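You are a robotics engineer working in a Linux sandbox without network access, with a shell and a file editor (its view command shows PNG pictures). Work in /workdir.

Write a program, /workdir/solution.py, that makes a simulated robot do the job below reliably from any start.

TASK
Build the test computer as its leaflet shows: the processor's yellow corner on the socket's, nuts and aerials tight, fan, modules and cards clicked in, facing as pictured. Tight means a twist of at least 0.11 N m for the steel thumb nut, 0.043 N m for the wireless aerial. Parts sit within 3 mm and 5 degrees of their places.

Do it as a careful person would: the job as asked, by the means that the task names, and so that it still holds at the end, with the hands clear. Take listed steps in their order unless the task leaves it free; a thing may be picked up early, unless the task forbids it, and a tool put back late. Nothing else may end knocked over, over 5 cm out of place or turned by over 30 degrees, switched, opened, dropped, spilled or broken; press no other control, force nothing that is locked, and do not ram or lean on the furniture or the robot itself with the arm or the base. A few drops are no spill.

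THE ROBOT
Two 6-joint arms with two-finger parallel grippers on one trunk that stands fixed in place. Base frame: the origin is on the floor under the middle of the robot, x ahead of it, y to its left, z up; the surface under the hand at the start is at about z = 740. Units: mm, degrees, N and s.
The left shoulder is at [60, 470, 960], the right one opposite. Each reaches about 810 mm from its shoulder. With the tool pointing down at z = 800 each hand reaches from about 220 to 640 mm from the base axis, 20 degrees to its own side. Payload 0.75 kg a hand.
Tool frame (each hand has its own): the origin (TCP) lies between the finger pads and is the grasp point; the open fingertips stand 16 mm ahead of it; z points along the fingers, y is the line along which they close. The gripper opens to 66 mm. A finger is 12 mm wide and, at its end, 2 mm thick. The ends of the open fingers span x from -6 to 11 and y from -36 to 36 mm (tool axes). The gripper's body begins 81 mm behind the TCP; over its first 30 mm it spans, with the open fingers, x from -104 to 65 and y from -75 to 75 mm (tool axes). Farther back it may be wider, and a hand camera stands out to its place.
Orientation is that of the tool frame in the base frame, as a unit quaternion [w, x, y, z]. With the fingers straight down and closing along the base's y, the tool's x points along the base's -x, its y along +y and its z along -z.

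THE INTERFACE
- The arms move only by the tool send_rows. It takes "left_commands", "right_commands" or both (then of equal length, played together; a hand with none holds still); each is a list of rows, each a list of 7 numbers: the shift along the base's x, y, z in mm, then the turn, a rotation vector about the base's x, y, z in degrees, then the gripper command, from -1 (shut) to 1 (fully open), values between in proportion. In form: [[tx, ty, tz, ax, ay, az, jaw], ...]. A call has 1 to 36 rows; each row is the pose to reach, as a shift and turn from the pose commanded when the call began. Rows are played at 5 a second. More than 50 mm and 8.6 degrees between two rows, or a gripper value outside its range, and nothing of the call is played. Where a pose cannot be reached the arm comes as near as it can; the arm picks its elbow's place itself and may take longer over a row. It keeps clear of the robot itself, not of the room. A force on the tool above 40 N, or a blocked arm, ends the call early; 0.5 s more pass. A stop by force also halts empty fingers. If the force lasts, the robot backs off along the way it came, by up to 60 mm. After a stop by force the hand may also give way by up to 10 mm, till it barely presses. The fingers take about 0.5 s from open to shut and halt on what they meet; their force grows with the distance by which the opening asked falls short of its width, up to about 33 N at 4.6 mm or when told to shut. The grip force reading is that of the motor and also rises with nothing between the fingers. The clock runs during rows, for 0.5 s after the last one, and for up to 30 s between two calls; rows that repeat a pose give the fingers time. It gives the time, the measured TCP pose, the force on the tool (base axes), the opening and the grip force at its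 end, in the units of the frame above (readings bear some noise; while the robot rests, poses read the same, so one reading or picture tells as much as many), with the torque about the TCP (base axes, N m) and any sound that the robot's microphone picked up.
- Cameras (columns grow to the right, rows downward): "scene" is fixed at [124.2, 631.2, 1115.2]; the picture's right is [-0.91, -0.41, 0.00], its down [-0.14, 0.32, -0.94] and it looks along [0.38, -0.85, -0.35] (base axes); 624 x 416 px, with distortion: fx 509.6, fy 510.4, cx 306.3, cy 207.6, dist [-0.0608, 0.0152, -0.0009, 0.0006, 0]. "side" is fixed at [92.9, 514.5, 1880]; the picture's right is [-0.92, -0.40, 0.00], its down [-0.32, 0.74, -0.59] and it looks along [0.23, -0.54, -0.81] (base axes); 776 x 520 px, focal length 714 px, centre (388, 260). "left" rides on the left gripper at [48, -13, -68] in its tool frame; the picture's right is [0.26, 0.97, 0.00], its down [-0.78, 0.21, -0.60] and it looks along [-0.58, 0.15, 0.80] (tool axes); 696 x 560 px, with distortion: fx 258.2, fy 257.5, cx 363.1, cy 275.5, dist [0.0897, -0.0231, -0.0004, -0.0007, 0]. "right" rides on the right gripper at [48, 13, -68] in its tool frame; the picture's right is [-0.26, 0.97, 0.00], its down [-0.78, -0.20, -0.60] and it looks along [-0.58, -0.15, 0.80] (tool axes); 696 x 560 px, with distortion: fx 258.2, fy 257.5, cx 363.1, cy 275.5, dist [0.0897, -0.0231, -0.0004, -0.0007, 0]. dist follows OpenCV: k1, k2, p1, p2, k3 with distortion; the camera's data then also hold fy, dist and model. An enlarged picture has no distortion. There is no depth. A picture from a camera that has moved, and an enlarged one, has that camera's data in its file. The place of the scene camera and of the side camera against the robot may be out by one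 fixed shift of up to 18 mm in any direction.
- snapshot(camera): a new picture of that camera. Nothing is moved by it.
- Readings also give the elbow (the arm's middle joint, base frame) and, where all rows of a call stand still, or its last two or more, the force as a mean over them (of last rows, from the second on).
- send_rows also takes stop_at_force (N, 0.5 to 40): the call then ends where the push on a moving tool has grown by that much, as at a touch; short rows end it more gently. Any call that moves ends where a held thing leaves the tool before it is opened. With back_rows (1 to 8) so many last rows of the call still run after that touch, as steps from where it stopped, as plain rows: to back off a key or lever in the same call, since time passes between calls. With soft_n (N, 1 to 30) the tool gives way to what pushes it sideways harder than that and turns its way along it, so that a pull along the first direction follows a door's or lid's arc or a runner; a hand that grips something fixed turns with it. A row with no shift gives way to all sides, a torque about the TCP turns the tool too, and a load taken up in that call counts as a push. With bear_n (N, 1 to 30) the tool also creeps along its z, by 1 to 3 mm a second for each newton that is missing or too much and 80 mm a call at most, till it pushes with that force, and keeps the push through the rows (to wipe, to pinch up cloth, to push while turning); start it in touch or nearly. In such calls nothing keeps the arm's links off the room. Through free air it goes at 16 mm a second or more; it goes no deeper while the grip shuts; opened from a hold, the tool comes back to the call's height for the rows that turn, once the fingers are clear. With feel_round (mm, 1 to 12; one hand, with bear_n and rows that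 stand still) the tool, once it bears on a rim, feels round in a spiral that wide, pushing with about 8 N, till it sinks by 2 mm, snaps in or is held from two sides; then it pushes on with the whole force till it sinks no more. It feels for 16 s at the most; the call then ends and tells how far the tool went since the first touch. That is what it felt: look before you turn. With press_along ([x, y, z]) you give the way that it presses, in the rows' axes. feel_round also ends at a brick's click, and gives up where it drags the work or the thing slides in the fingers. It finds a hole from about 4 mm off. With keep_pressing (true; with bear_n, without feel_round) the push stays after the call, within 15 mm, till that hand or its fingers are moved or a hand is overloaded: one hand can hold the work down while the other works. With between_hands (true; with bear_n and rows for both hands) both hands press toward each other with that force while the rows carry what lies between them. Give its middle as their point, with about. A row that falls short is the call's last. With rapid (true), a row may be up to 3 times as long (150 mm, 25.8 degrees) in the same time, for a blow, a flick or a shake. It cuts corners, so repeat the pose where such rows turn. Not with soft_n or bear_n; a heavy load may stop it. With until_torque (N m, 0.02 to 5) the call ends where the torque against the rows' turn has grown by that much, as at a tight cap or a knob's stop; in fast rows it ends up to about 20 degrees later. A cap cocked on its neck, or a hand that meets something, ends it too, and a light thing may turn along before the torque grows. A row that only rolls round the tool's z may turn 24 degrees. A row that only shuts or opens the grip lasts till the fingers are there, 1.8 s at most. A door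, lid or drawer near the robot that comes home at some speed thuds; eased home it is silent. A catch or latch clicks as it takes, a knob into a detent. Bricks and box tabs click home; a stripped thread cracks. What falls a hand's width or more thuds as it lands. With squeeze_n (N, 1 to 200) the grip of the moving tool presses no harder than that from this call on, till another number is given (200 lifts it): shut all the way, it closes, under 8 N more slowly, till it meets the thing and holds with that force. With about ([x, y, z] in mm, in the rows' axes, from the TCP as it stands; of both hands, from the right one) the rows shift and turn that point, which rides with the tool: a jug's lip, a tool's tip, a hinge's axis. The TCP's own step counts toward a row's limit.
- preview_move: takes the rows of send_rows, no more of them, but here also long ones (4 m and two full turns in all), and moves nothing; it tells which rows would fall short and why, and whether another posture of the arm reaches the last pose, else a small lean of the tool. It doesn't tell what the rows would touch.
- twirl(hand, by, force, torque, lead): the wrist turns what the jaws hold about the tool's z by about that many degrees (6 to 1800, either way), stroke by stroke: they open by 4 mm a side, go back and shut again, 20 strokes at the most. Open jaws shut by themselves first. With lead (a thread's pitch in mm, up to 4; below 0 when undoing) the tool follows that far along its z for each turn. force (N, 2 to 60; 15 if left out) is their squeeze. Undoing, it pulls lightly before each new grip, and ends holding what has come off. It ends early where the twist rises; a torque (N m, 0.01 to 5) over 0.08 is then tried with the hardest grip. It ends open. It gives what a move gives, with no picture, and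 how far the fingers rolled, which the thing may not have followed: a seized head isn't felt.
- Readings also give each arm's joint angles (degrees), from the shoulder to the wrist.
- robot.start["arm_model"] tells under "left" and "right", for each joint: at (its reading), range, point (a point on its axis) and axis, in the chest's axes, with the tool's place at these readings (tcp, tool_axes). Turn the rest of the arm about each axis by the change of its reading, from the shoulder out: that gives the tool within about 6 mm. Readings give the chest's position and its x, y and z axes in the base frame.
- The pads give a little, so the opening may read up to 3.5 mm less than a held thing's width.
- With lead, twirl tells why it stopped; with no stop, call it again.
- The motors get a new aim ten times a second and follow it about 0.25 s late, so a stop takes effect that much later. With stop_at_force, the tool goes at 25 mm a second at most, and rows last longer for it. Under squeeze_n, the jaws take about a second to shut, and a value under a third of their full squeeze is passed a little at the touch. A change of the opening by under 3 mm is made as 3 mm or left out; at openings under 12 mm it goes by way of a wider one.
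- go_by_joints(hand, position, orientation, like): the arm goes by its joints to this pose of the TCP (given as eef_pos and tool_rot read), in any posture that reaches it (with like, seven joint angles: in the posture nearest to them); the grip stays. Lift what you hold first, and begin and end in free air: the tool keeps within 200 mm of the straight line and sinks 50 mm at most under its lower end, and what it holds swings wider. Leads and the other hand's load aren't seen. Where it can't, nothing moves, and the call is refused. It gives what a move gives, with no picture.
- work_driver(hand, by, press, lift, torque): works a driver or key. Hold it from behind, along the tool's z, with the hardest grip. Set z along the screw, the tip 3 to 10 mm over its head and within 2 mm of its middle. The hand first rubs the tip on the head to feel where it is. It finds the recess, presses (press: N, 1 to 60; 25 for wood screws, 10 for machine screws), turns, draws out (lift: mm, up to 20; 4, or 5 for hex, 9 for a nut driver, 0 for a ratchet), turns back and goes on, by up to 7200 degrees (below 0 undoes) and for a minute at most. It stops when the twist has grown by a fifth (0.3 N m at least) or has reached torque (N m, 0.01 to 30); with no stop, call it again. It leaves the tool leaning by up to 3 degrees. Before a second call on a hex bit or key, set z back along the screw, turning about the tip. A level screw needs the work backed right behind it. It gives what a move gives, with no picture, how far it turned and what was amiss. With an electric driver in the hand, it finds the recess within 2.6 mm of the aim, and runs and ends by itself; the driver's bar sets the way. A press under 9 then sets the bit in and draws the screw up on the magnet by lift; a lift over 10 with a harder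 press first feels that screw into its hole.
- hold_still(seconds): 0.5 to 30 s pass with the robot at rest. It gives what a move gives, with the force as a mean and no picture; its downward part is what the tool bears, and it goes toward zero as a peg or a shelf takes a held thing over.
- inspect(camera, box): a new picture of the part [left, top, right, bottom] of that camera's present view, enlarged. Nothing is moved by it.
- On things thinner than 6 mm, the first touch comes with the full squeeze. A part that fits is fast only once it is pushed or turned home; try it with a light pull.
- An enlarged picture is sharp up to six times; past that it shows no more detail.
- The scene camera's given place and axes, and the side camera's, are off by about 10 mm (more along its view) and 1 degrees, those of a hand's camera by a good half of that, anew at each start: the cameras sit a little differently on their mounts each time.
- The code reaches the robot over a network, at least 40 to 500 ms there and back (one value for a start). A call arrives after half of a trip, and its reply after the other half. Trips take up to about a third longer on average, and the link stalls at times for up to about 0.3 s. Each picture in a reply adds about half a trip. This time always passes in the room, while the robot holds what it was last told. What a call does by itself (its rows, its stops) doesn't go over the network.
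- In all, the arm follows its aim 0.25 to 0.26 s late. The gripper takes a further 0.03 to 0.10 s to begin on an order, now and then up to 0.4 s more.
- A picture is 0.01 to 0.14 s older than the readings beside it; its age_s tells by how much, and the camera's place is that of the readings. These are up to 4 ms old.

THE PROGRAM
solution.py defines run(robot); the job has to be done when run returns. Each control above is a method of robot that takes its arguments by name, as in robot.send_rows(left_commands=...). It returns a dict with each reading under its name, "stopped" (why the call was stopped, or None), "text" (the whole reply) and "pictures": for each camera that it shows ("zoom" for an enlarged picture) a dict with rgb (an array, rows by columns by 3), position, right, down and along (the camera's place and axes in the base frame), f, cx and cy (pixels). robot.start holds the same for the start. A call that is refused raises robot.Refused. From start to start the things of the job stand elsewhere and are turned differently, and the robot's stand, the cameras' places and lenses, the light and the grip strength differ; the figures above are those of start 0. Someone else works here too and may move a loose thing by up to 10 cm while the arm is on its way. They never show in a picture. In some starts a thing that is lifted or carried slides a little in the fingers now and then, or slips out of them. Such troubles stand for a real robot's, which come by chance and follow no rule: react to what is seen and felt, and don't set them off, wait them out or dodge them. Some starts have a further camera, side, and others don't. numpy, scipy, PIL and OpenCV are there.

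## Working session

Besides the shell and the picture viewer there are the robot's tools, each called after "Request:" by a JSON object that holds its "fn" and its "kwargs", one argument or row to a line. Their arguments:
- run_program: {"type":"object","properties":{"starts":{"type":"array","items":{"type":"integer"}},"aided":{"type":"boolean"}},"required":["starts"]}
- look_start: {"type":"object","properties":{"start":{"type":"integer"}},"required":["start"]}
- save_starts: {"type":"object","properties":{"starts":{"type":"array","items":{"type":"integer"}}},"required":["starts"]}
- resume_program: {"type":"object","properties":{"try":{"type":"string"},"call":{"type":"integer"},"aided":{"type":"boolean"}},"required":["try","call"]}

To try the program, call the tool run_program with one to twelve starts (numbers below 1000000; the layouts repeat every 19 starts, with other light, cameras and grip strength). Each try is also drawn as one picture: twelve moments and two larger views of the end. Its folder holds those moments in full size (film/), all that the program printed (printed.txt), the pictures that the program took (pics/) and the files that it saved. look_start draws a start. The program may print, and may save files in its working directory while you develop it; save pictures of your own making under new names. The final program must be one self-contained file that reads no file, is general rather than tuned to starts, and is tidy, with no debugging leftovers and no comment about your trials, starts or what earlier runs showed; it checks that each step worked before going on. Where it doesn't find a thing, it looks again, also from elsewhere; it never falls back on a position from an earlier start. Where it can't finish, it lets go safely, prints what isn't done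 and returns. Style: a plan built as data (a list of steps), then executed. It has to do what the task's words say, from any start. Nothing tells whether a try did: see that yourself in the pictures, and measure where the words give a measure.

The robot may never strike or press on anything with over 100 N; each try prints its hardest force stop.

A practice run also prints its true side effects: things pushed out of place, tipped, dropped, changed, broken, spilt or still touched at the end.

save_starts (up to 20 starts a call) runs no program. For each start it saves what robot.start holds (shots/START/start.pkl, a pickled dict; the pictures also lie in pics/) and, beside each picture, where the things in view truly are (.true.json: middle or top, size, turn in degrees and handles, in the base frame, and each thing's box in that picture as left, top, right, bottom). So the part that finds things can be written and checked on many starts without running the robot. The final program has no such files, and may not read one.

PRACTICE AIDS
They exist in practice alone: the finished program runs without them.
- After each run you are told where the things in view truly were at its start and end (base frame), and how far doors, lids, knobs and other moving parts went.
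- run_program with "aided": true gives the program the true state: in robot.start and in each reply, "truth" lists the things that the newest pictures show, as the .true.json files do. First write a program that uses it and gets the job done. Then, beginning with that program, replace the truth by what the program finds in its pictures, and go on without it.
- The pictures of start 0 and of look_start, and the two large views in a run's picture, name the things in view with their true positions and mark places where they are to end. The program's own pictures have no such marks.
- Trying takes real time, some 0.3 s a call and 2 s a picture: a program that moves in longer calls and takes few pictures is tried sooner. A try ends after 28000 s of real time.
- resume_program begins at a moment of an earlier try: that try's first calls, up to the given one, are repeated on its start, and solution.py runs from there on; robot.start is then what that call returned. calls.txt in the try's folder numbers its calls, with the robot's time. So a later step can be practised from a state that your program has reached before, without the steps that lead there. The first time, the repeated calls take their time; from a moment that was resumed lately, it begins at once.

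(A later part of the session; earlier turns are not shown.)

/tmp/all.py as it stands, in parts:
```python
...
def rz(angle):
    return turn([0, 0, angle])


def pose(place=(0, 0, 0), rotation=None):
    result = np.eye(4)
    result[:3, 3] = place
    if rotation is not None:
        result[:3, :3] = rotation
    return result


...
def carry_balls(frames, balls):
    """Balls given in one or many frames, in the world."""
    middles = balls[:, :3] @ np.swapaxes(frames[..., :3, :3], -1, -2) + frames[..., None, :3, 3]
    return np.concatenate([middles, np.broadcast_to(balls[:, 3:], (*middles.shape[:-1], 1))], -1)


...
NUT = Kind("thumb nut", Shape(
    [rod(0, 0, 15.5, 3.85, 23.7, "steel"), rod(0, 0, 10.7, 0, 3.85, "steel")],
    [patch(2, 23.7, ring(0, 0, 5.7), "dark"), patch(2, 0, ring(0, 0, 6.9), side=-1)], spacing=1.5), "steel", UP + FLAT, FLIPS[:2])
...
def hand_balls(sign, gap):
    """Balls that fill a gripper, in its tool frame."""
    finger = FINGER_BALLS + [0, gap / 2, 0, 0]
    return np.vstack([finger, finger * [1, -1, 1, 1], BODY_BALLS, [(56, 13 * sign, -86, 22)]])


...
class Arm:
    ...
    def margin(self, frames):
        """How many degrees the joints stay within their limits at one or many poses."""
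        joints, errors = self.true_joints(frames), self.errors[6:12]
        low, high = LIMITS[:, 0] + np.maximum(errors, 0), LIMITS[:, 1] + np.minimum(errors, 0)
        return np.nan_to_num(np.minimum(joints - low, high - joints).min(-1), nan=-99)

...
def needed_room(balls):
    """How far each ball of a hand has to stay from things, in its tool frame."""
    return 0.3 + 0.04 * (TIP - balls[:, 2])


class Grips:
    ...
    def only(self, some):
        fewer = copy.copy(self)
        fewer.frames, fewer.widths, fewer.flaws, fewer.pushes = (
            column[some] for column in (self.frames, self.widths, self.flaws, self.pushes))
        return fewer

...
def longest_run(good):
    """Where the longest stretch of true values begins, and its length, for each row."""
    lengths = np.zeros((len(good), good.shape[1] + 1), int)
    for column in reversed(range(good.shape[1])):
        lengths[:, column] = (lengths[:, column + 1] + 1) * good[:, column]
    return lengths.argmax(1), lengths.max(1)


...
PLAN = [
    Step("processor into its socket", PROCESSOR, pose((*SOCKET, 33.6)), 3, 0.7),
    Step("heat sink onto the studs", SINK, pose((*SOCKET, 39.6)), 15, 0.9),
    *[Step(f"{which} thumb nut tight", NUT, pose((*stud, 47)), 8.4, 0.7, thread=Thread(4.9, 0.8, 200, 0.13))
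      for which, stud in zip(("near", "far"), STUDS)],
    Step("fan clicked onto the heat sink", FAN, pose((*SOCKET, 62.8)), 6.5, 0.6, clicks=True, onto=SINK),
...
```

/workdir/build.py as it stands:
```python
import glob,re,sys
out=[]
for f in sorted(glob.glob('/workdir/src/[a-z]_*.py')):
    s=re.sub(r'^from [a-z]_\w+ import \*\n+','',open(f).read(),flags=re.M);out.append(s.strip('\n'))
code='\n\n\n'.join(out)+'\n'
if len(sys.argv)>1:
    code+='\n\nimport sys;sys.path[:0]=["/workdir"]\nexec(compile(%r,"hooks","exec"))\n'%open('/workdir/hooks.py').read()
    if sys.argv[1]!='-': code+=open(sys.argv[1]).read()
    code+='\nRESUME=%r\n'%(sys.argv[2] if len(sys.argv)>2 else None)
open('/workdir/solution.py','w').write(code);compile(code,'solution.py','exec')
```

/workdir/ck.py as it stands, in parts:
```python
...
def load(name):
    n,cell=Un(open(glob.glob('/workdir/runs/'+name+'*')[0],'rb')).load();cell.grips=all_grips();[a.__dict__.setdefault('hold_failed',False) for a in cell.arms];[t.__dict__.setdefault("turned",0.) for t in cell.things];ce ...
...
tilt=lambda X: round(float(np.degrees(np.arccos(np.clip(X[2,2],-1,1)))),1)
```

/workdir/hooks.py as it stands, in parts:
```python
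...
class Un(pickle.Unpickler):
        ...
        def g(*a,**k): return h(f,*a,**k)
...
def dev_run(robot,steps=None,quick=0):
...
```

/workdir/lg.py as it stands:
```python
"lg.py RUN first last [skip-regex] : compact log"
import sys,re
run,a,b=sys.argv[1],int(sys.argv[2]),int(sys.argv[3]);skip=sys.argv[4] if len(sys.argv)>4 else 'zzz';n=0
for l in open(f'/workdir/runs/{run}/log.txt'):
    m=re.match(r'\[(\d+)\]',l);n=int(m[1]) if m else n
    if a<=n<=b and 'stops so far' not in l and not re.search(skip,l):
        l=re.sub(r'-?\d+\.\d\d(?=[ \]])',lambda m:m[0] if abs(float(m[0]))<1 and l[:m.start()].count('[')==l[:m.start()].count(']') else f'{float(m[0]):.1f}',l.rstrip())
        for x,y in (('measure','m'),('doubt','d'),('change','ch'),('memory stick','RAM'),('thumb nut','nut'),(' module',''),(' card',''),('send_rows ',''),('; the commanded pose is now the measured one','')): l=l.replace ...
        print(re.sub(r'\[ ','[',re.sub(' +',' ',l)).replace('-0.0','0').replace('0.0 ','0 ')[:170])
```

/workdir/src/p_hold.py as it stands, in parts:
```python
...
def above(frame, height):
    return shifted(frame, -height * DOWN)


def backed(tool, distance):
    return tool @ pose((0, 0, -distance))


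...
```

```bash
cd /workdir && cp -r src bak_src_8 && grep -h "stroke" runs/040_start13/log.txt runs/040_start4/log.txt runs/039_*/log.txt; ls runs/040_start13/ck_*; diff bak_src_7/q_build.py src/q_build.py | head -80; cat src/m_grips.py src/j_arm.py
```

```text
[327]   stroke right spare 14 len 120 tilt 20.0 [ 0.03 -0.13 24.59] 0.1s
[476]   stroke right spare 14 len 36 tilt 40.0 [-3.34 -4.59 30.21] 0.2s
[1109]   stroke right spare 14 len 132 tilt 20.0 [-0.    0.21 35.65] 0.1s
[1223]   stroke right spare 14 len 288 tilt 10.0 [-4.76 -1.55 34.26] 0.1s
[214]   stroke left spare 14 len 288 tilt 10.0 [-0.18  1.7  24.46] 0.2s
[216]   stroke left spare 14 len 288 tilt 0.0 [-1.08  3.33 31.  ] 0.1s
[325]   stroke left spare 14 len 108 tilt 30.0 [-3.45 -0.36 31.01] 0.1s
[1016]   stroke right spare 14 len 288 tilt 10.0 [-1.87 -0.2  35.47] 0.1s
[1018]   stroke right spare 14 len 282 tilt 10.0 [-1.87  0.2  59.47] 0.0s
[1020]   stroke right spare 14 len 288 tilt 10.0 [-1.87 -0.2  23.47] 0.1s
[1022]   stroke right spare 14 len 288 tilt 0.0 [-3.33 -1.08 79.  ] 0.0s
[1097]   stroke right spare 14 len 288 tilt 10.0 [-4.34 -2.5  78.26] 0.1s
[177]   stroke right spare 14 len 288 tilt 0.0 [-3.48 -0.37 35.  ] 0.1s
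[348]   stroke right spare 14 len 288 tilt 10.0 [-4.58 -2.04 34.26] 0.1s
[121]   stroke right spare 14 len 84 tilt 30.0 [-0.31 -1.44 35.54] 0.1s
[314]   stroke right spare 14 len 288 tilt 10.0 [-4.05 -2.94 34.26] 0.1s
runs/040_start13/ck_0066_stock.pkl
runs/040_start13/ck_0090_held_processor.pkl
runs/040_start13/ck_0128_held_processor.pkl
runs/040_start13/ck_0172_done0.pkl
runs/040_start13/ck_0213_held_heat_sink.pkl
runs/040_start13/ck_0250_done1.pkl
runs/040_start13/ck_0298_held_thumb_nut.pkl
runs/040_start13/ck_0327_loose_thumb_nut.pkl
runs/040_start13/ck_0353_done2.pkl
runs/040_start13/ck_0441_held_thumb_nut.pkl
runs/040_start13/ck_0476_loose_thumb_nut.pkl
runs/040_start13/ck_0498_done3.pkl
runs/040_start13/ck_0521_failed4.pkl
runs/040_start13/ck_0521_held_fan.pkl
runs/040_start13/ck_0583_held_memory_stick.pkl
runs/040_start13/ck_0690_held_memory_stick.pkl
runs/040_start13/ck_0726_done5.pkl
runs/040_start13/ck_0744_held_memory_stick.pkl
runs/040_start13/ck_0766_done6.pkl
runs/040_start13/ck_0785_held_orange_module.pkl
runs/040_start13/ck_0824_done7.pkl
runs/040_start13/ck_0885_held_yellow_module.pkl
runs/040_start13/ck_0911_done8.pkl
runs/040_start13/ck_0928_held_graphics_card.pkl
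runs/040_start13/ck_0979_done9.pkl
runs/040_start13/ck_0998_held_sound_card.pkl
runs/040_start13/ck_1030_done10.pkl
runs/040_start13/ck_1074_held_aerial.pkl
runs/040_start13/ck_1109_loose_aerial.pkl
runs/040_start13/ck_1132_done11.pkl
runs/040_start13/ck_1151_held_aerial.pkl
runs/040_start13/ck_1223_loose_aerial.pkl
runs/040_start13/ck_1244_done12.pkl
22c22
<     catch: float = 0.0  # how far above its place it meets a catch that it has to be pushed past
---
>     clicks: bool = False
40,55d39
< def push_home(cell, part, place):
<     """Pushes a held part down harder and harder till it clicks, or stands on a rim; gives whether it clicked."""
<     arm, force, heights = part.holder, 0, []
<     for more in range(4, 37, 4):
<         heights.append(part.frame[2, 3] - place[2, 3])
<         gives_way = misfit(part, place, part.frame)[0] > 4 or heights[-1] < -4
<         if "snap" in cell.heard or gives_way or (force >= 16 and heights[-1] > max(heights[1] - 0.5, 3)):
<             break
<         tool = above(place, max(heights[-1] - 1, 0)) @ inverse(arm.in_hand)
<         cell.press(arm, [tool] * 4, place[:3, 3], [(force + more) / 2, more, more, more])
<         force = more
<     tool = above(place, max(part.frame[2, 3] - place[2, 3], 0)) @ inverse(arm.in_hand)
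<     cell.press(arm, [tool] * 4, place[:3, 3], force * np.array([0.6, 0.3, 0, 0]))
<     return "snap" in cell.heard
< 
< 
67c51
<     allowed = (4, 3, 8, 3.5) if step.catch else (2.2, 1.7, 4, 2.5)
---
>     allowed = (4, 3, 8, 3.5) if step.clicks else (2.2, 1.7, 4, 2.5)
104,106c88,91
<         cell.land(arm, above(place, step.mouth + 2.5) @ inverse(arm.in_hand), DOWN, (8, 4), carry(arm.in_hand, foot),
<                   (step.play, 2))
<         ease_down(cell, part, place, step.catch, 1 if step.catch and not attempt else 4)
---
>         at_mouth = above(place, step.mouth + (-1 if step.clicks else 2.5)) @ inverse(arm.in_hand)
>         cell.land(arm, at_mouth, DOWN, (8, 4), carry(arm.in_hand, foot), (step.play, 2))
>         if not step.clicks:
>             ease_down(cell, part, place, 0, 4)
109,110c94,96
<         if (height < step.mouth + 1 and aside < 3.5 and angle < 6 and push_home(cell, part, place)
<                 if step.catch else height < min(0.5 * step.mouth, 2)) or "snap" in cell.heard:
---
>         if step.clicks and height < step.mouth + 3 and aside < 2 + 0.5 * attempt and angle < 6:
>             cell.feel_in(arm, 22 + 2 * attempt)
>         if "snap" in cell.heard or (not step.clicks and height < min(0.5 * step.mouth, 2)):
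113,114c99
<         cell.line(arm, above(arm.tool, step.mouth + 14 - height), 5, relax=True)
<     arm.hold_failed = True
---
>         cell.line(arm, above(arm.tool, step.mouth + 14 - (part.frame - place)[2, 3]), 5, relax=True)
173c158
<         good[good] = arm.margin(seat @ poses[good]) > 2
---
>         good[good] = (arm.margin(seat @ poses[good]) > 2) & (arm.margin(backed(seat @ poses[good], 28)) > 0)
196c181
<     cell.go(cell.other(arm), cell.other(arm).rest)
---
>     cell.make_way(arm)
from l_survey import *


# ---------------------------------------------------------------- ways to hold the parts

PAD = np.array([(x, 0, z) for z in (15.7, 14, 11, 7, 3) for x in (-1, 2, 5, 8)], float)
PAD_WEIGHTS = np.repeat([3, 3, 2, 1, 1], 4) / 40


def needed_room(balls):
    """How far each ball of a hand has to stay from things, in its tool frame."""
    return 0.3 + 0.04 * (TIP - balls[:, 2])


class Grips:
    """The ways to hold a kind of part: the tool's pose in the part's frame, the width, and how poor each grip is."""

    def __init__(self, kind, pinches, alike, weight, centre):
        self.kind, self.weight, self.centre = kind, weight, np.array(centre, float)
        self.alike = np.array([pose(rotation=rz(angle)) for angle in range(0, 360, alike)])
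        rows = [row for pinch in pinches for row in self._pinches(*pinch)]
        self.frames, self.widths, self.flaws, self.pushes = (np.array(column) for column in zip(*rows))

    def _pinches(self, solid, axis, spots, depths, flaw, pushes):
        """Grips across an axis of a solid, the fingertips so deep past each spot; pushes: how far off its middle."""
        shape, middle, half = self.kind.shape, solid[:3], solid[3:6]
        closing, width = np.eye(3)[axis], 2 * half[axis]
        face = np.where(closing, 99, half if not solid[6] else [3.6, 3.6, half[2]])
        balls = hand_balls(0, width + 6)
        balls, tips = balls[balls[:, 2] < -12], grid((-1.4, 8.4), (-width / 2 - 1, width / 2 + 1), (TIP,))
        for spot, depth, angle, side in itertools.product(spots, depths, range(0, 360, 10), (-1, 1)):
            along = turn(angle * closing) @ np.roll(closing, 1)
            axes = np.stack([np.cross(side * closing, along), side * closing, along], 1)
            frame = pose(np.insert(spot, axis, middle[axis]), axes) @ pose((-3.5, 0, depth - TIP))
            pad = carry(frame, PAD)
            cover = PAD_WEIGHTS * (np.abs(pad - middle) < face + 0.3).all(1)
            if cover.sum() < (0.3 if min(face) > 3.2 else 0.15):
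                continue
            touch = cover @ pad / cover.sum()
            if (depth_in(shape.solids, carry(frame, balls[:, :3])).min(1) < balls[:, 3] + 1).any():
                continue
            if depth_in(shape.solids, carry(frame, tips)).min() < 0.4:
                continue
            lever = norm(np.cross(touch - self.centre, closing))
            shown = norm(np.cross(shape.corners - shape.middle, axes @ unit([-3, 0, 5])), axis=1).max() / shape.radius
            yield (frame, width, flaw + 3 * (1 - cover.sum()) ** 2 + 0.06 * self.weight * lever + 10 * max(0.45 - shown, 0),
                   abs(touch[0]) <= pushes and along[2] < 0.2)

    def only(self, some):
        fewer = copy.copy(self)
        fewer.frames, fewer.widths, fewer.flaws, fewer.pushes = (
            column[some] for column in (self.frames, self.widths, self.flaws, self.pushes))
        return fewer

    def with_taken(self, frame, width):
        """These grips and, last, one that is already taken and cannot be chosen anew."""
        more = self.only(np.r_[:len(self.frames), np.argmin(norm((self.frames - frame)[:, :3] * [30, 30, 30, 1], axis=(1, 2)))])
        more.frames[-1], more.widths[-1], more.flaws[-1] = frame, width, np.inf
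        return more

    def shun(self, frame):
        """Makes the grips that are like one that has failed cost more."""
        unlike = norm((self.alike[:, None] @ self.frames - frame)[..., :3, :] * [15, 15, 15, 1], axis=(2, 3)).min(0)
        self.flaws = self.flaws + 4 * np.exp(-(unlike / 9) ** 2)

    def taken(self, some):
        return np.broadcast_to(np.isinf(self.flaws), some.shape)[some]


def grid(*axes):
    return np.array(list(itertools.product(*axes)), float)


def card_grips(kind, alike, weight, places, others=()):
    body = kind.shape.solids[0]
    top = kind.shape.high[2]
    faces = (body, 1, grid(places, (top - 10, top - 20)), (6,), 0, max(0.3 * body[3], 10))
    return Grips(kind, [faces, *others], alike, weight, body[:3])


def all_grips():
    def body(kind, index=0):
        return kind.shape.solids[index]
    whole_memory = box(0, 0, 126, 5, 0, 36)[0]
    return {grips.kind: grips for grips in (
        Grips(PROCESSOR, [(body(PROCESSOR), axis, [(0, 4)], (-2.5, -1.6, -0.7, 0.2, 1.1), 0, 99) for axis in (0, 1)],
              360, 0.2, (0, 0, 3)),
        Grips(SINK, [(body(SINK), 1, grid((-12, 0, 12), (9, 15)), (5,), 0, 99),
                     (body(SINK), 0, grid((-12, 0, 12), (15,)), (5,), 1, 99)], 180, 2.5, (0, 0, 9)),
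        Grips(NUT, [(body(NUT), 1, grid((0,), (10, 14, 18)), (3, 6), 0, 99),
                    (box(0, 0, 11, 11, 0, 23.7)[0], 2, grid((0,), (0,)), (3,), 2, 99)], 15, 0.3, (0, 0, 13)),
        Grips(FAN, [(body(FAN), 1, grid((-12, 0, 12), (8,)), (3, 5.5), 0, 99)], 90, 0.4, (0, 0, 7)),
        Grips(AERIAL, [(body(AERIAL), 1, grid((0,), (50, 70, 90)), (7,), 0.5, 99),
                       (box(0, 0, 14, 14, 0, 34)[0] + np.eye(7)[6], 1, grid((0,), (14, 26)), (7,), 0, 99)],
              15, 0.2, (0, 0, 45)),
        card_grips(MEMORY, 180, 0.3, (-56, -38, -18, 0, 18, 38, 56),
                   [(whole_memory, 2, grid((-45, -22, 0, 22, 45), (0,)), (2.5,), 2, -1)]),
        card_grips(YELLOW, 180, 0.3, (-16, 0, 16), [(body(YELLOW), 0, grid((0,), (16, 24, 32)), (2, 5), 0.5, -1),
                                                    (box(0, 0, 49, 14, 0, 40)[0], 2, grid((0,), (0,)), (3,), 2, -1)]),
        card_grips(ORANGE, 180, 0.2, (-5, 0, 5), [(body(ORANGE), 0, grid((0,), (20, 29, 38)), (1.5, 3.5), 0.5, -1),
                                                  (box(0, 0, 22, 9, 0, 46)[0], 2, grid((0,), (0,)), (2.5,), 2, -1)]),
        card_grips(GRAPHICS, 360, 1.5, (-60, -40, -20, 0, 20, 40, 60),
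                   [(body(GRAPHICS), 2, grid((-64, -52, 52, 64), (0,)), (4, 7), 1, -1)]),
        card_grips(SOUND, 360, 0.3, (-24, -10, 0, 10, 24), [(box(0, 0, 70, 9, 6, 50)[0], 2, grid((-24, 24), (0,)), (3,), 1, -1)]))}


def reach_costs(arm, place, grips, rise):
    """Tool poses for all grips on a part at a place, and how awkward each is for an arm, whatever is in the way.

    The arm also has to reach each pose raised by rise.
    """
    tools = place @ grips.alike[:, None] @ grips.frames
    costs = np.full(tools.shape[:2], np.inf)
    some = tools[..., 2, 2] < 0.1
    margin = np.minimum(arm.margin(tools[some]), arm.margin(pose((0, 0, rise)) @ tools[some])) + 1.2 * grips.taken(some)
    costs[some] = np.where(margin > 1.5, 3 * np.exp(-np.abs(margin) / 5) + 2.5 * (1 + tools[some][:, 2, 2]), np.inf)
    return costs, tools


def hold_costs(cell, arm, part, place, grips, rise=20):
    """For each grip, how awkward it is for an arm on a part at a place, with the best tool pose and opening for it."""
    reach, tools = reach_costs(arm, place, grips, rise)
    costs, gaps = np.full(reach.shape, np.inf), np.zeros(reach.shape)
    hopeful = np.isfinite(reach)
    hopeful[hopeful] = cell.room(carry_balls(tools[hopeful], np.vstack([BODY_BALLS, BODY_BALLS - [0, 0, 20, 0]])), [part]).min(1) > 0
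    for spare, price in ((20, 0), (11, 0.7), (6, 2)):
        for width in np.unique(grips.widths):
            some = hopeful & (grips.widths == width) & (costs > price + 1)
            if not some.any():
                continue
            gap = min(width + spare, OPEN)
            balls = np.vstack([hand_balls(arm.sign, gap), hand_balls(arm.sign, width)[:2 * len(FINGER_BALLS)]])
            slack = (cell.room(carry_balls(tools[some], balls), [part]) - needed_room(balls)).min(1) + grips.taken(some)
            cost = np.where(slack > -2.5, price + 3 * np.exp(-np.maximum(slack, -3) / 2) + 12 * (slack < 0), np.inf)
            gaps[some] = np.where(cost < costs[some], gap, gaps[some])
            costs[some] = np.minimum(costs[some], cost)
    costs += reach
    best = costs.argmin(0), np.arange(len(grips.frames))
    return costs[best], tools[best], gaps[best]
from i_search import *


# ---------------------------------------------------------------- the arms

OFFSET, HAND = 59.55, 199.74
LIMITS = np.array([(-120, 120), (-70, 68.5), (23, 158), (-165, 165), (14, 121), (-165, 165)], float)
STIFFNESS = np.radians([60, 290, 220, 10, 37, 10])     # N m per degree
CALIBRATION_SPREAD = np.r_[[60] * 3, 1, 1, 20, [2] * 6, [0.2] * 3, [0.7] * 3, [0.15] * 3]


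def chain(sign, joints):
    """The tool's pose in the robot's base frame, with a point on each joint's axis and those axes."""
    rotation, place = np.eye(3), np.array([60, -470 * sign, 960.0])
    points, axes = [], []
    for index, link in enumerate(((0, 0, 0), (OFFSET, 0, 300), (0, 0, 300), (0, 0, 0), (0, 0, 0), (0, 0, HAND))):
        axis = np.array((0, 1.0, 0) if index in (1, 2, 4) else (0, 0, sign))
        points.append(place)
        axes.append(rotation @ axis)
        rotation = rotation @ turn(axis * joints[index])
        place = place + rotation @ link
    return pose(place, rotation), np.array(points), np.array(axes)


def unchain(sign, frames):
    """Joint angles for one or many tool poses in the robot's base frame; not a number where out of reach."""
    wrist = frames[..., :3, 3] - HAND * frames[..., :3, 2] - [60, -470 * sign, 960]
    upper, span = np.hypot(OFFSET, 300), norm(wrist, axis=-1)
    span = np.where((span < upper + 300) & (span > 10), span, np.nan)
    swing, bend = np.arctan2(wrist[..., 1], wrist[..., 0]), np.arctan2(OFFSET, 300)
    shoulder = np.arccos(wrist[..., 2] / span) - np.arccos((upper ** 2 + span ** 2 - 9e4) / (2 * upper * span)) - bend
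    elbow = np.pi - np.arccos((upper ** 2 + 9e4 - span ** 2) / (600 * upper)) + bend
    cos, sin, pitch = np.cos(swing)[..., None], np.sin(swing)[..., None], (shoulder + elbow)[..., None]
    ahead, y = cos * frames[..., 0, :3] + sin * frames[..., 1, :3], cos * frames[..., 1, :3] - sin * frames[..., 0, :3]
    x = np.cos(pitch) * ahead - np.sin(pitch) * frames[..., 2, :3]
    z = np.sin(pitch) * ahead + np.cos(pitch) * frames[..., 2, :3]
    return np.degrees(np.stack([sign * swing, shoulder, elbow, sign * np.arctan2(y[..., 2], x[..., 2]),
                                np.arccos(np.clip(z[..., 2], -1, 1)), sign * np.arctan2(z[..., 1], -z[..., 0])], -1))


def torques(points, axes, place, force):
    """The joint torques (N m) that a force at a place makes."""
    return (np.cross(place - points, force) * axes).sum(1) / 1000


def weight_torques(sign, joints):
    """The torques that the arm's own weight makes."""
    tool, points, axes = chain(sign, joints)
    links = ((7.85, (points[1] + points[2]) / 2, 2), (8.83, (points[2] + points[3]) / 2, 3),
             (8.83, points[3] + 100 * tool[:3, 2], 6))
    return sum(torques(points, axes, place, (0, 0, -weight)) * (np.arange(6) < count) for weight, place, count in links)


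class Arm:
    """One arm: what it reads, what it was told, and how its readings relate to the world."""

    def __init__(self, side, reply):
        self.side, self.sign = side, 1 if side == "right" else -1
        s = self.sign
        self.mount = pose((48, 13 * s, -68), square(np.array(
            [(-0.2578 * s, 0.9662, 0), (-0.7749, -0.2066 * s, -0.5974), (-0.5772, -0.1542 * s, 0.8019)]).T))
        self.mount = nudged(self.mount, np.array([-0.4, -0.42 * s, 0.15, -0.01 * s, 0.045, -0.1 * s]))
        self.eye, self.mat = self.mount, None
        self.rough_base, self.errors, self.sightings = pose((0, 0, -TABLE)), np.zeros(21), []
        self.local = np.eye(4)      # what the last picture showed to be amiss just here
        self.held, self.in_hand, self.grip, self.width, self.jaw = None, None, None, 0.0, OPEN
        self.hold_failed = False
        self.rest = np.array([5, -32, 118, 0, 85, 5.0])
        self.note(reply)
        self.start_afresh()

    def start_afresh(self):
        """Takes the pose that is read for the one that was asked."""
        self.aim, self.lean, self.trim = self.read, np.zeros(6), np.zeros(6)
        self.command = chain(self.sign, self.read + self.lag(self.read, self.lean))[0]

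    def note(self, reply):
        w, x, y, z = reply[self.side + "_tool_rot"]
        frame = pose(reply[self.side + "_eef_pos"], Rotation.from_quat([x, y, z, w]).as_matrix())
        self.read = unchain(self.sign, frame)
        self.gap = reply[self.side + "_finger_gap"]

    @property
    def base(self):
        return self.local @ nudged(self.rough_base, self.errors[:6])

    @property
    def shoulder(self):
        return carry(self.base, [60, -470 * self.sign, 960])

    def bend(self, read):
        """By how much the joints truly differ from their readings."""
        load = weight_torques(self.sign, read)
        return self.errors[6:12] + np.insert(self.errors[12:15], [0, 2, 3], 0) * load

    def tool_at(self, read):
        return self.base @ chain(self.sign, read + self.bend(read))[0] @ nudged(np.eye(4), self.errors[15:])

    @property
    def tool(self):
        return self.tool_at(self.read)

    def true_joints(self, frames):
        return unchain(self.sign, inverse(self.base) @ frames @ inverse(nudged(np.eye(4), self.errors[15:])))

    def margin(self, frames):
        """How many degrees the joints stay within their limits at one or many poses."""
        joints, errors = self.true_joints(frames), self.errors[6:12]
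        low, high = LIMITS[:, 0] + np.maximum(errors, 0), LIMITS[:, 1] + np.minimum(errors, 0)
        return np.nan_to_num(np.minimum(joints - low, high - joints).min(-1), nan=-99)

    def read_for(self, frame):
        joints = self.true_joints(frame)
        return joints - self.bend(joints - self.errors[6:12]) if np.isfinite(joints).all() else joints

    def lag(self, read, lean):
        """How far the command has to lead each joint, against its sag and its friction on the side it leans to."""
        load = weight_torques(self.sign, read)
        friction = np.array([0.13, 0.1 * abs(load[1]), 0.3, 0.04, 0.08, 0.04])
        return load * [0, -0.142, -0.105, -0.5, -0.37, 0] + lean * friction

    def correction(self, miss):
        """The change of the joints that makes up for a small miss, sparing those that have much friction."""
        tool, points, axes = chain(self.sign, self.read)
        slopes = np.c_[np.radians(np.cross(axes, tool[:3, 3] - points)), axes].T
        back = self.base[:3, :3].T
        weight = slopes.T @ trust(0.2, 0.4)
        return np.linalg.solve(weight @ slopes + np.diag(np.array([0.2, 0.4, 0.2, 1, 1, 1]) ** -2.0),
                               weight @ np.r_[back @ miss[:3], back @ miss[3:]])

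    def learn(self, read, apparent, information):
        """Fits the arm's errors to all sightings of the mainboard, given where it has just seemed to lie."""
        tool = inverse(apparent) @ self.tool_at(read)
        scatter = np.linalg.inv(information) + scatter_about(tool[:3, 3], 0.35, 0.06)
        self.sightings.append((read, tool, np.linalg.inv(scatter)))
        for _ in range(3 if len(self.sightings) < 4 else 1):
            belief = np.diag(CALIBRATION_SPREAD ** -2.0)
            pull = -belief @ self.errors
            for joints, seen, weight in self.sightings[:12] + self.sightings[12:][-30:]:
                slopes, miss = self._slopes(joints), offset(np.eye(4), self.tool_at(joints) @ inverse(seen))
                weight = weight / (1 + (len(self.sightings) > 3) * miss @ weight @ miss / 60)
                belief += slopes.T @ weight @ slopes
                pull -= slopes.T @ weight @ miss
            self.errors = self.errors + np.linalg.solve(belief, pull)

    def rebase(self, change):
        """Carries what is known of the arm over into a new frame of the world."""
        self.rough_base = nudged(change @ nudged(self.rough_base, self.errors[:6]), -self.errors[:6])
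        self.sightings = [(read, change @ tool, weight) for read, tool, weight in self.sightings]

    def _slopes(self, read):
        """How the tool moves, as a shift and turn about the world's origin, with each of the errors."""
        base, load = self.base, weight_torques(self.sign, read)
        tool, points, axes = chain(self.sign, read + self.bend(read))
        tool, axes = base @ tool, axes @ base[:3, :3].T

        def turning(places, about):
            return np.c_[np.radians(np.cross(places, about)), about]
        joints = turning(carry(base, points), axes)
        return np.vstack([np.eye(3, 6), turning(base[:3, 3], np.eye(3)), joints, (joints * load[:, None])[[1, 2, 4]],
                          np.c_[tool[:3, :3].T, np.zeros((3, 3))], turning(tool[:3, 3], tool[:3, :3].T)]).T

    def link_balls(self, read):
        """Balls along the upper arm and the forearm."""
        points = carry(self.base, chain(self.sign, read + self.errors[6:12])[1])
        return np.c_[np.vstack([np.linspace(points[1], points[2], 6), np.linspace(points[2], points[3], 7)[1:]]),
                     np.full(12, 45)]
```

```bash
cd /workdir && cat > exp.py <<'E'
def run(robot): dev_run(robot,quick=2)
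E
cat > t.py <<'E'
from ck import *
cell=load('040_start13/ck_0476')
part=[t for t in cell.things if t.kind is NUT][1]
for t in cell.things:
    if t.kind is NUT: print(t.frame[:3,3],t.fitted)
part=max([t for t in cell.things if t.kind is NUT],key=lambda t:t.frame[0,3])
seat=above(PLAN[3].place,-4.9)
grips=cell.grips[NUT];grips=grips.only(grips.frames[:,2,2]<-0.25)
turns=np.array([pose(rotation=rz(-a)) for a in range(0,720,6)])
poses=turns@grips.frames[:,None]
for arm in cell.arms:
    print(arm.side,arm.shoulder,arm.errors[6:12])
    g0=arm.margin(seat@poses)>0
    g1=(arm.margin(above(seat,12)@poses)>2)&(arm.margin(seat@poses)>2)
    g2=g1&(arm.margin(backed(seat@poses,28))>0)
    tl=np.array([180-tilt(f) for f in grips.frames]).round()
    for T in np.unique(tl):
        s=tl==T
        balls=hand_balls(arm.sign,22+8)
        best=0
        for i in np.nonzero(s)[0]:
            room=cell.room(carry_balls(seat@poses[i,:60],balls),[part])-needed_room(balls)
            best=max(best,longest_run(g2[i][None]&np.tile(room.min(1)>2,2))[1][0])
        print(T,s.sum(),[6*longest_run(g[s])[1].max() for g in (g0,g1,g2)],6*best,grips.flaws[s].min().round(2))
E
./py t.py
```

```text
[96. 37. 47.] True
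[-24.    37.    46.75] True
left [-476.17  540.9   220.88] [ 0.14 -0.28  0.28 -1.64  0.05  1.85]
0.0 12 [np.int64(0), np.int64(0), np.int64(0)] 0 0.77
10.0 24 [np.int64(0), np.int64(0), np.int64(0)] 0 0.34
20.0 24 [np.int64(0), np.int64(0), np.int64(0)] 0 0.21
30.0 24 [np.int64(0), np.int64(0), np.int64(0)] 0 0.32
40.0 24 [np.int64(0), np.int64(0), np.int64(0)] 0 0.37
50.0 24 [np.int64(0), np.int64(0), np.int64(0)] 0 0.24
60.0 24 [np.int64(0), np.int64(0), np.int64(0)] 0 0.29
70.0 24 [np.int64(0), np.int64(0), np.int64(0)] 0 0.24
right [-476.45 -395.45  222.79] [ 0.09  0.31  0.23 -2.46 -0.07  1.77]
0.0 12 [np.int64(0), np.int64(0), np.int64(0)] 0 0.77
10.0 24 [np.int64(0), np.int64(0), np.int64(0)] 0 0.34
20.0 24 [np.int64(0), np.int64(0), np.int64(0)] 0 0.21
30.0 24 [np.int64(0), np.int64(0), np.int64(0)] 0 0.32
40.0 24 [np.int64(42), np.int64(36), np.int64(36)] 36 0.37
50.0 24 [np.int64(66), np.int64(24), np.int64(24)] 0 0.24
60.0 24 [np.int64(24), np.int64(18), np.int64(18)] 0 0.29
70.0 24 [np.int64(30), np.int64(30), np.int64(30)] 0 0.24
```

```bash
cd /workdir && echo 'def run(robot): dev_run(robot,quick=1)' > exp.py && ./py build.py exp.py
```

```text
(no output)
```

Request:
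{"fn": "run_program", "kwargs": {
  "starts": [42,53]
}}

```text
start 42: the program ran to its end; ended at 3242 s after 1684 calls; force stops 1, the hardest at 40 N; side effects: none; picture: runs/041_start42/film.png
truly, at the start (base frame, mm): processor middle [320.0, 180.0, 765.0], turned -90.0 degrees; copper heat sink middle [426.0, 359.0, 761.0], turned 73.0 degrees; steel thumb nut middle [238.0, 145.0, 747.0], turned -95.0 degrees; steel thumb nut middle [564.0, 230.0, 759.0], turned 84.0 degrees; cooler fan middle [400.0, 180.0, 759.0], turned -90.0 degrees; red memory stick middle [495.0, -205.0, 773.0], turned -90.0 degrees; red memory stick middle [495.0, -232.0, 761.0], turned 90.0 degrees; yellow power module middle [541.0, -377.0, 756.0], turned -90.0 degrees; orange drive module middle [450.0, -315.0, 778.0], turned -90.0 degrees; graphics card middle [569.0, -261.0, 770.0], turned -166.0 degrees; blue sound card middle [315.0, -272.0, 780.0], turned -90.0 degrees; wireless aerial middle [540.0, 300.0, 803.0], turned -90.0 degrees; wireless aerial middle [485.0, 245.0, 803.0], turned -90.0 degrees; test bench mainboard middle [440.0, -20.0, 774.0], turned -90.0 degrees; computer parts board middle [425.0, -20.0, 751.0], turned -90.0 degrees; test computer leaflet middle [710.0, 8.0, 873.0], turned -91.0 degrees
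truly, at the end (base frame, mm): processor middle [476.0, 16.0, 776.0], turned -90.0 degrees; copper heat sink middle [477.0, 16.0, 794.0], turned -90.0 degrees; steel thumb nut middle [416.0, 16.0, 798.0], turned 57.0 degrees; steel thumb nut middle [536.0, 16.0, 798.0], turned 14.0 degrees; cooler fan middle [477.0, 16.0, 811.0], turned 0.0 degrees; red memory stick middle [476.0, 84.0, 790.0], turned 90.0 degrees; red memory stick middle [350.0, -191.0, 755.0], turned -105.0 degrees; yellow power module middle [508.0, -104.0, 792.0], turned -91.0 degrees; orange drive module middle [408.0, 179.0, 756.0], turned -98.0 degrees; graphics card middle [382.0, 29.0, 804.0], turned -89.0 degrees; blue sound card middle [340.0, 54.0, 797.0], turned -90.0 degrees; wireless aerial middle [355.0, -148.0, 835.0], turned 0.0 degrees; wireless aerial middle [525.0, -148.0, 835.0], turned 10.0 degrees
!! [621] right memory stick clicked in: the right arm was stopped in row 9 (right hand): the force on the tool changed by as much as was asked; the commanded pose now lies on the row's line, as far along as th
!! [754] right memory stick clicked in: the memory stick does not go in
!! [784] right memory stick clicked in: no free way for the right arm
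!! [784] right memory stick clicked in: no free way for the right arm
!! [784] right memory stick clicked in: no free way for the right arm
!! [877] orange module clicked in: no free way for the right arm
!! [877] orange module clicked in: no free way for the right arm
!! [877] orange module clicked in: no free way for the right arm
!! [877] orange module clicked in: no free way for the right arm
!! [916] orange module clicked in: the right arm was kept from its aim
!! [1097] yellow module clicked in: the yellow module does not go in
!! [1207] yellow module clicked in: the yellow module does not go in
!! [1295] graphics card clicked in: the right arm was stopped in row 6 (right hand): the held thing left the tool; the commanded pose is now the measured one
!! [1295] graphics card clicked in: the graphics card has slipped from the right hand
!! [1391] graphics card clicked in: the graphics card does not go in
stock 143 0:64 1:61 2:125 3:230 4:67 5:170 6:FAILED 7:FAILED 8:619 9:336 10:68 11:122 12:106 calls 1684 sim 3242

start 53: the program ran to its end; ended at 4107 s after 1865 calls; force stops 0; side effects: none; picture: runs/041_start53/film.png
truly, at the start (base frame, mm): processor middle [320.0, 180.0, 765.0], turned -90.0 degrees; copper heat sink middle [365.0, 275.0, 767.0], turned -90.0 degrees; steel thumb nut middle [322.0, 337.0, 748.0], turned -21.0 degrees; steel thumb nut middle [608.0, 271.0, 748.0], turned -151.0 degrees; cooler fan middle [542.0, 370.0, 747.0], turned -72.0 degrees; red memory stick middle [495.0, -205.0, 773.0], turned -90.0 degrees; red memory stick middle [496.0, -249.0, 773.0], turned -90.0 degrees; yellow power module middle [581.0, -359.0, 757.0], turned 0.0 degrees; orange drive module middle [486.0, -290.0,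 756.0], turned 178.0 degrees; graphics card middle [402.0, -271.0, 770.0], turned -70.0 degrees; blue sound card middle [315.0, -272.0, 780.0], turned -90.0 degrees; wireless aerial middle [540.0, 300.0, 803.0], turned -90.0 degrees; wireless aerial middle [485.0, 245.0, 803.0], turned -90.0 degrees; test bench mainboard middle [440.0, -20.0, 774.0], turned -90.0 degrees; computer parts board middle [425.0, -20.0, 751.0], turned -90.0 degrees
truly, at the end (base frame, mm): processor middle [477.0, 18.0, 776.0], turned -90.0 degrees; copper heat sink middle [478.0, 18.0, 794.0], turned -90.0 degrees; steel thumb nut middle [537.0, 18.0, 798.0], turned -23.0 degrees; steel thumb nut middle [417.0, 18.0, 798.0], turned -93.0 degrees; cooler fan middle [478.0, 18.0, 811.0], turned -90.0 degrees; red memory stick middle [477.0, 86.0, 790.0], turned 90.0 degrees; red memory stick middle [477.0, -50.0, 790.0], turned -90.0 degrees; yellow power module middle [509.0, -102.0, 792.0], turned -90.0 degrees; orange drive module middle [437.0, -102.0, 795.0], turned -89.0 degrees; graphics card middle [383.0, 31.0, 804.0], turned -90.0 degrees; blue sound card middle [341.0, 57.0, 797.0], turned -90.0 degrees; wireless aerial middle [356.0, -146.0, 835.0], turned -114.0 degrees; wireless aerial middle [526.0, -146.0, 835.0], turned -25.0 degrees
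!! [438] fan clicked onto the heat sink: the left arm was kept from its aim
!! [644] right memory stick clicked in: the memory stick does not go in
!! [740] right memory stick clicked in: the memory stick does not go in
!! [846] right memory stick clicked in: the memory stick does not go in
!! [947] orange module clicked in: the orange module is not where it was
!! [1007] orange module clicked in: the right arm was kept from its aim
!! [1214] yellow module clicked in: the yellow module does not go in
!! [1362] yellow module clicked in: the yellow module does not go in
!! [1476] yellow module clicked in: the yellow module does not go in
!! [1596] graphics card clicked in: the left hand did not get hold of the graphics card
stock 114 0:78 1:67 2:202 3:198 4:152 5:121 6:718 7:248 8:924 9:133 10:74 11:141 12:108 calls 1865 sim 4107
```

```bash
cd /workdir && ./py lg.py 041_start53 560 900 'land|shut|coarse' | cut -c1-230
```

```text
[562] seat RAM 0.67 [-0.2 -0. -0.1 0.3 0.1 0.1]
[562] STEP 6 right RAM clicked in sim 1292s
[568] find RAM 0.67 [55.5 -229.9 32.7] tilt 1.6 moved 0.6 1 twins [0.7 0.3]
[568] plan RAM right set in 0.0s 0.4
[580] take RAM right tilt 10 open 27 sup 0.67 refit [-0.2 0.5 -0.1 1.1 0.1 0.0] gap 5.8/7.0 miss [0.9 0.3 -0.3 -0.1 -0. 0.1]
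[582] m RAM sup 0.67 gap 5.8 ch [-0.1 0 -0.5 0.7 -0.7 -0.1] d [0.7]
[582] plan RAM right set in 0.0s 0.2
[582] set_in right tilt 9.699999999999989
[587] m RAM sup 0.67 gap 5.8 ch [-0.1 0.1 0.2 -0.5 0.4 0.1] d [0.1 0.1]
[597] m RAM sup 0.68 gap 5.8 ch [0 0.2 -0.1 0.2 -0.1 0.0] d [0.1 0.1]
[598] >> the right tool went since the first touch: [1.0, 5.2, -9.0] / stopped in row 2 (right hand): it sank and bears again, or is held from two sides; the commanded po
[599] bear 22 {} [40.8 -22.3 28.7]
[603] m RAM sup 0.69 gap 5.8 ch [-0.4 -0.1 -0.8 0.3 1.4 0] d [0.1 0.1]
[617] m RAM sup 0.66 gap 5.8 ch [0.3 0.1 -0.5 -0.3 0.1 0] d [0.1 0.1]
[618] >> the right tool went since the first touch: [1.9, 4.1, -6.5] / stopped in row 2 (right hand): it sank and bears again, or is held from two sides; the commanded po
[619] bear 24 {} [41.5 -23. 31.4]
[623] m RAM sup 0.68 gap 5.8 ch [-0.2 -0.3 -0.5 0.2 1.6 -0.2] d [0.1 0.1]
[629] m RAM sup 0.70 gap 5.8 ch [0 0.1 0.2 0. -0.1 0.0] d [0.1 0.1]
[630] >> the right tool went since the first touch: [-4.3, -2.1, -4.6]
[631] bear 26 {} [37.8 -31.1 32.8]
[635] m RAM sup 0.68 gap 5.8 ch [0.5 0.2 -1.7 -0.6 0.6 0.1 ] d [0.1 0.1]
[641] m RAM sup 0.67 gap 5.8 ch [-0.9 -0.3 -0.3 -0.4 0 -0.1] d [0.1 0.1]
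[642] >> the right tool went since the first touch: [1.9, 4.6, -9.7] / stopped in row 2 (right hand): it sank and bears again, or is held from two sides; the commanded po
[643] bear 28 {} [42.9 -21.3 28.1]
!! right RAM clicked in: the RAM does not go in
[644] plan RAM right hand over 0.7s 13.5 R:hand over L:hand over R:set in
[650] m RAM sup 0.71 gap 5.8 ch [-2.1 -0.1 -1.4 1.0 2.0 0.0] d [0.1 0.1]
[653] m RAM sup 0.72 gap 5.8 ch [-0.1 0. -0.1 0 0 0] d [0.1 0.1]
[661] take RAM left tilt 74 open 17 sup 0.83 refit [0 -0.2 2.9 -1.9 0.6 -0.2] gap 5.8/7.0 miss [0.3 0.1 0.8 -0.1 -0.2 0.2]
[665] m RAM sup 0.66 gap 5.8 ch [0.1 0.5 0.3 0.1 -0.1 -0.3] d [0.1]
[665] plan RAM left hand over 0.5s 6.5 L:hand over R:set in
[673] m RAM sup 0.66 gap 5.8 ch [-0.8 -0.1 1.9 -0.1 0.1 -0.2] d [0.1 0.2]
[680] take RAM right tilt 32 open 17 sup 0.64 refit [1.0 -3. 1.0 0.2 0.1 -0.1] gap 5.8/7.0 miss [0.2 0.5 -0.5 0.1 0 0.2]
[683] m RAM sup 0.71 gap 5.8 ch [-0.8 0.2 0.2 -0.1 -0.7 -0.1 ] d [0.2]
[683] plan RAM right set in 0.0s 0.1
[683] set_in right tilt 10.699999999999989
[689] m RAM sup 0.68 gap 5.8 ch [1.3 0 -1.4 0.1 0 0.1] d [0.1 0.1]
[695] m RAM sup 0.71 gap 5.8 ch [0.1 -0.3 0.7 0.1 0.7 0.3] d [0.1 0.1]
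[696] >> the right tool went since the first touch: [2.3, 5.9, -9.0] / stopped in row 2 (right hand): it sank and bears again, or is held from two sides; the commanded po
[697] bear 22 {} [44.8 -19.7 29.3]
[701] m RAM sup 0.66 gap 5.8 ch [0.1 0.2 -1.7 -0.2 -3.7 -0.4] d [0.1 0.1]
[704] m RAM sup 0.64 gap 5.8 ch [0.3 -0.2 -0.5 0 -0.1 0.0] d [0.1 0.1]
[710] m RAM sup 0.68 gap 5.8 ch [-0.5 0.1 0.7 0.3 0.1 0.0] d [0.1 0.1]
[711] >> the right tool went since the first touch: [3.0, 6.6, -9.1] / stopped in row 2 (right hand): it sank and bears again, or is held from two sides; the commanded po
[712] bear 24 {} [44.8 -19.8 29.6]
[716] m RAM sup 0.58 gap 5.8 ch [-0.3 0.5 -1.8 -1.8 -3.4 0.2] d [0.1 0.1]
[719] m RAM sup 0.61 gap 5.8 ch [-0.2 -0.1 -0.4 0.3 0 0] d [0.1 0.1]
[725] m RAM sup 0.65 gap 5.8 ch [0.2 -0.3 0.8 1.1 -0.1 -0.1] d [0.1 0.1]
[726] >> the right tool went since the first touch: [2.3, 3.3, -6.6] / stopped in row 2 (right hand): it sank and bears again, or is held from two sides; the commanded po
[727] bear 26 {} [41.3 -22.7 31.9]
[731] m RAM sup 0.66 gap 5.8 ch [-0. -0.1 0.1 0.8 -1.7 0.2] d [0.1 0.1]
[737] m RAM sup 0.68 gap 5.8 ch [0.6 0 -0.2 -0.3 -0.1 -0.3] d [0.1 0.1]
[738] >> the right tool went since the first touch: [5.1, 6.8, -9.5] / stopped in row 2 (right hand): it sank and bears again, or is held from two sides; the commanded po
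[739] bear 28 {} [48. -18.1 30. ]
!! right RAM clicked in: the RAM does not go in
[740] plan RAM right hand over 0.7s 13.6 R:hand over L:hand over R:set in
[747] m RAM sup 0.69 gap 5.8 ch [-0.7 0.2 -1.3 -0.2 -2.9 0.2] d [0.2 0.2]
[750] m RAM sup 0.70 gap 5.8 ch [0.5 -0.2 -0.2 0 -0.1 -0. ] d [0.2 0.2]
[758] take RAM left tilt 58 open 17 sup 0.84 refit [-0.6 -1.5 -0.1 -2.6 0 1.2] gap 5.9/7.0 miss [0.1 -0.4 0.4 -0.2 0 0.3]
[762] m RAM sup 0.64 gap 5.8 ch [-0.1 0.3 -1.2 0 -0.4 -0.2] d [0.1]
[762] plan RAM left hand over 0.5s 6.6 L:hand over R:set in
[770] m RAM sup 0.69 gap 5.8 ch [0.1 -0.1 1.3 -0.1 0.8 0.1] d [0.1 0.2]
[785] take RAM right tilt 32 open 17 sup 0.72 refit [0.4 -1.9 0.5 0.3 -0.3 -0.3] gap 5.8/7.0 miss [-0.1 1.1 0.9 0.4 -0.1 0.1]
[788] m RAM sup 0.68 gap 5.8 ch [0.5 -0.2 -1.6 0.3 0 0.0] d [0.2]
[788] plan RAM right set in 0.0s 0.1
[788] set_in right tilt 10.400000000000006
[793] m RAM sup 0.69 gap 5.8 ch [-0.6 0.4 -0.8 -0.2 0.6 -0.1 ] d [0.1 0.1]
[799] m RAM sup 0.70 gap 5.8 ch [-0.2 -0. -0.5 0.3 -0.1 0] d [0.1 0.1]
[800] >> the right tool went since the first touch: [-5.2, -1.7, -4.2] / stopped in row 2 (right hand): it sank and bears again, or is held from two sides; the commanded 
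[801] bear 22 {} [36.7 -30.9 33.6]
[805] m RAM sup 0.69 gap 5.8 ch [-0.2 -0.2 -0.5 0.5 -0.4 -0.1] d [0.1 0.1]
[811] m RAM sup 0.68 gap 5.8 ch [0.1 0.4 0.1 -0.5 0.1 0.2] d [0.1 0.1]
[812] >> the right tool went since the first touch: [-1.8, -0.7, -3.6]
[813] bear 24 {} [37.1 -30.5 33.5]
[817] m RAM sup 0.67 gap 5.8 ch [0.1 -0.2 -0.5 0.5 -1.0 0] d [0.1 0.1]
[827] m RAM sup 0.68 gap 5.8 ch [-0.2 0.3 0 -0.1 -0.1 0.1 ] d [0.1 0.1]
[828] >> the right tool went since the first touch: [-3.3, -3.2, -4.7] / stopped in row 2 (right hand): it sank and bears again, or is held from two sides; the commanded 
[829] bear 26 {} [36.9 -31. 33.4]
[833] m RAM sup 0.69 gap 5.8 ch [-0.6 -0.1 -0.9 0.1 -0.5 -0.1 ] d [0.1 0.1]
[843] m RAM sup 0.69 gap 5.8 ch [0.8 -0.1 0 -0.3 -0.2 -0.1] d [0.1 0.1]
[844] >> the right tool went since the first touch: [-3.1, -1.5, -3.9]
[845] bear 28 {} [36.5 -30.6 33.3]
!! right RAM clicked in: the RAM does not go in
[846] plan RAM right hand over 0.7s 13.9 R:hand over L:hand over R:set in
[853] m RAM sup 0.71 gap 5.8 ch [0.4 -0.4 -0.3 -0.1 1.4 0.1] d [0.2 0.1]
[862] take RAM left tilt 76 open 17 sup 0.79 refit [-0.1 -1.3 -0.3 -1.2 0.3 0.7] gap 5.9/7.0 miss [-0.4 0.1 -1.0 0 0.1 0.1]
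[867] m RAM sup 0.64 gap 5.8 ch [0.9 0.4 -1. 0.2 0.2 -0.2] d [0.1]
[867] plan RAM left hand over 0.5s 6.9 L:hand over R:set in
[875] m RAM sup 0.67 gap 5.8 ch [-0.5 0.1 1.7 -0.4 -0.2 -0.1] d [0.1 0.2]
[890] take RAM right tilt 37 open 17 sup 0.67 refit [1.4 -1.4 0 0.2 0.1 0.4] gap 5.8/7.0 miss [1.4 1.3 1.7 0.2 -0.3 0.0]
[893] m RAM sup 0.75 gap 5.8 ch [0 0.3 0.1 0.5 0.6 0.0] d [0.3]
[893] plan RAM right set in 0.0s 0.4
[893] set_in right tilt 29.599999999999994
[899] m RAM sup 0.69 gap 5.8 ch [1.0 -0.2 -0.2 -0.1 -0.6 0.1] d [0.1 0.1]
```

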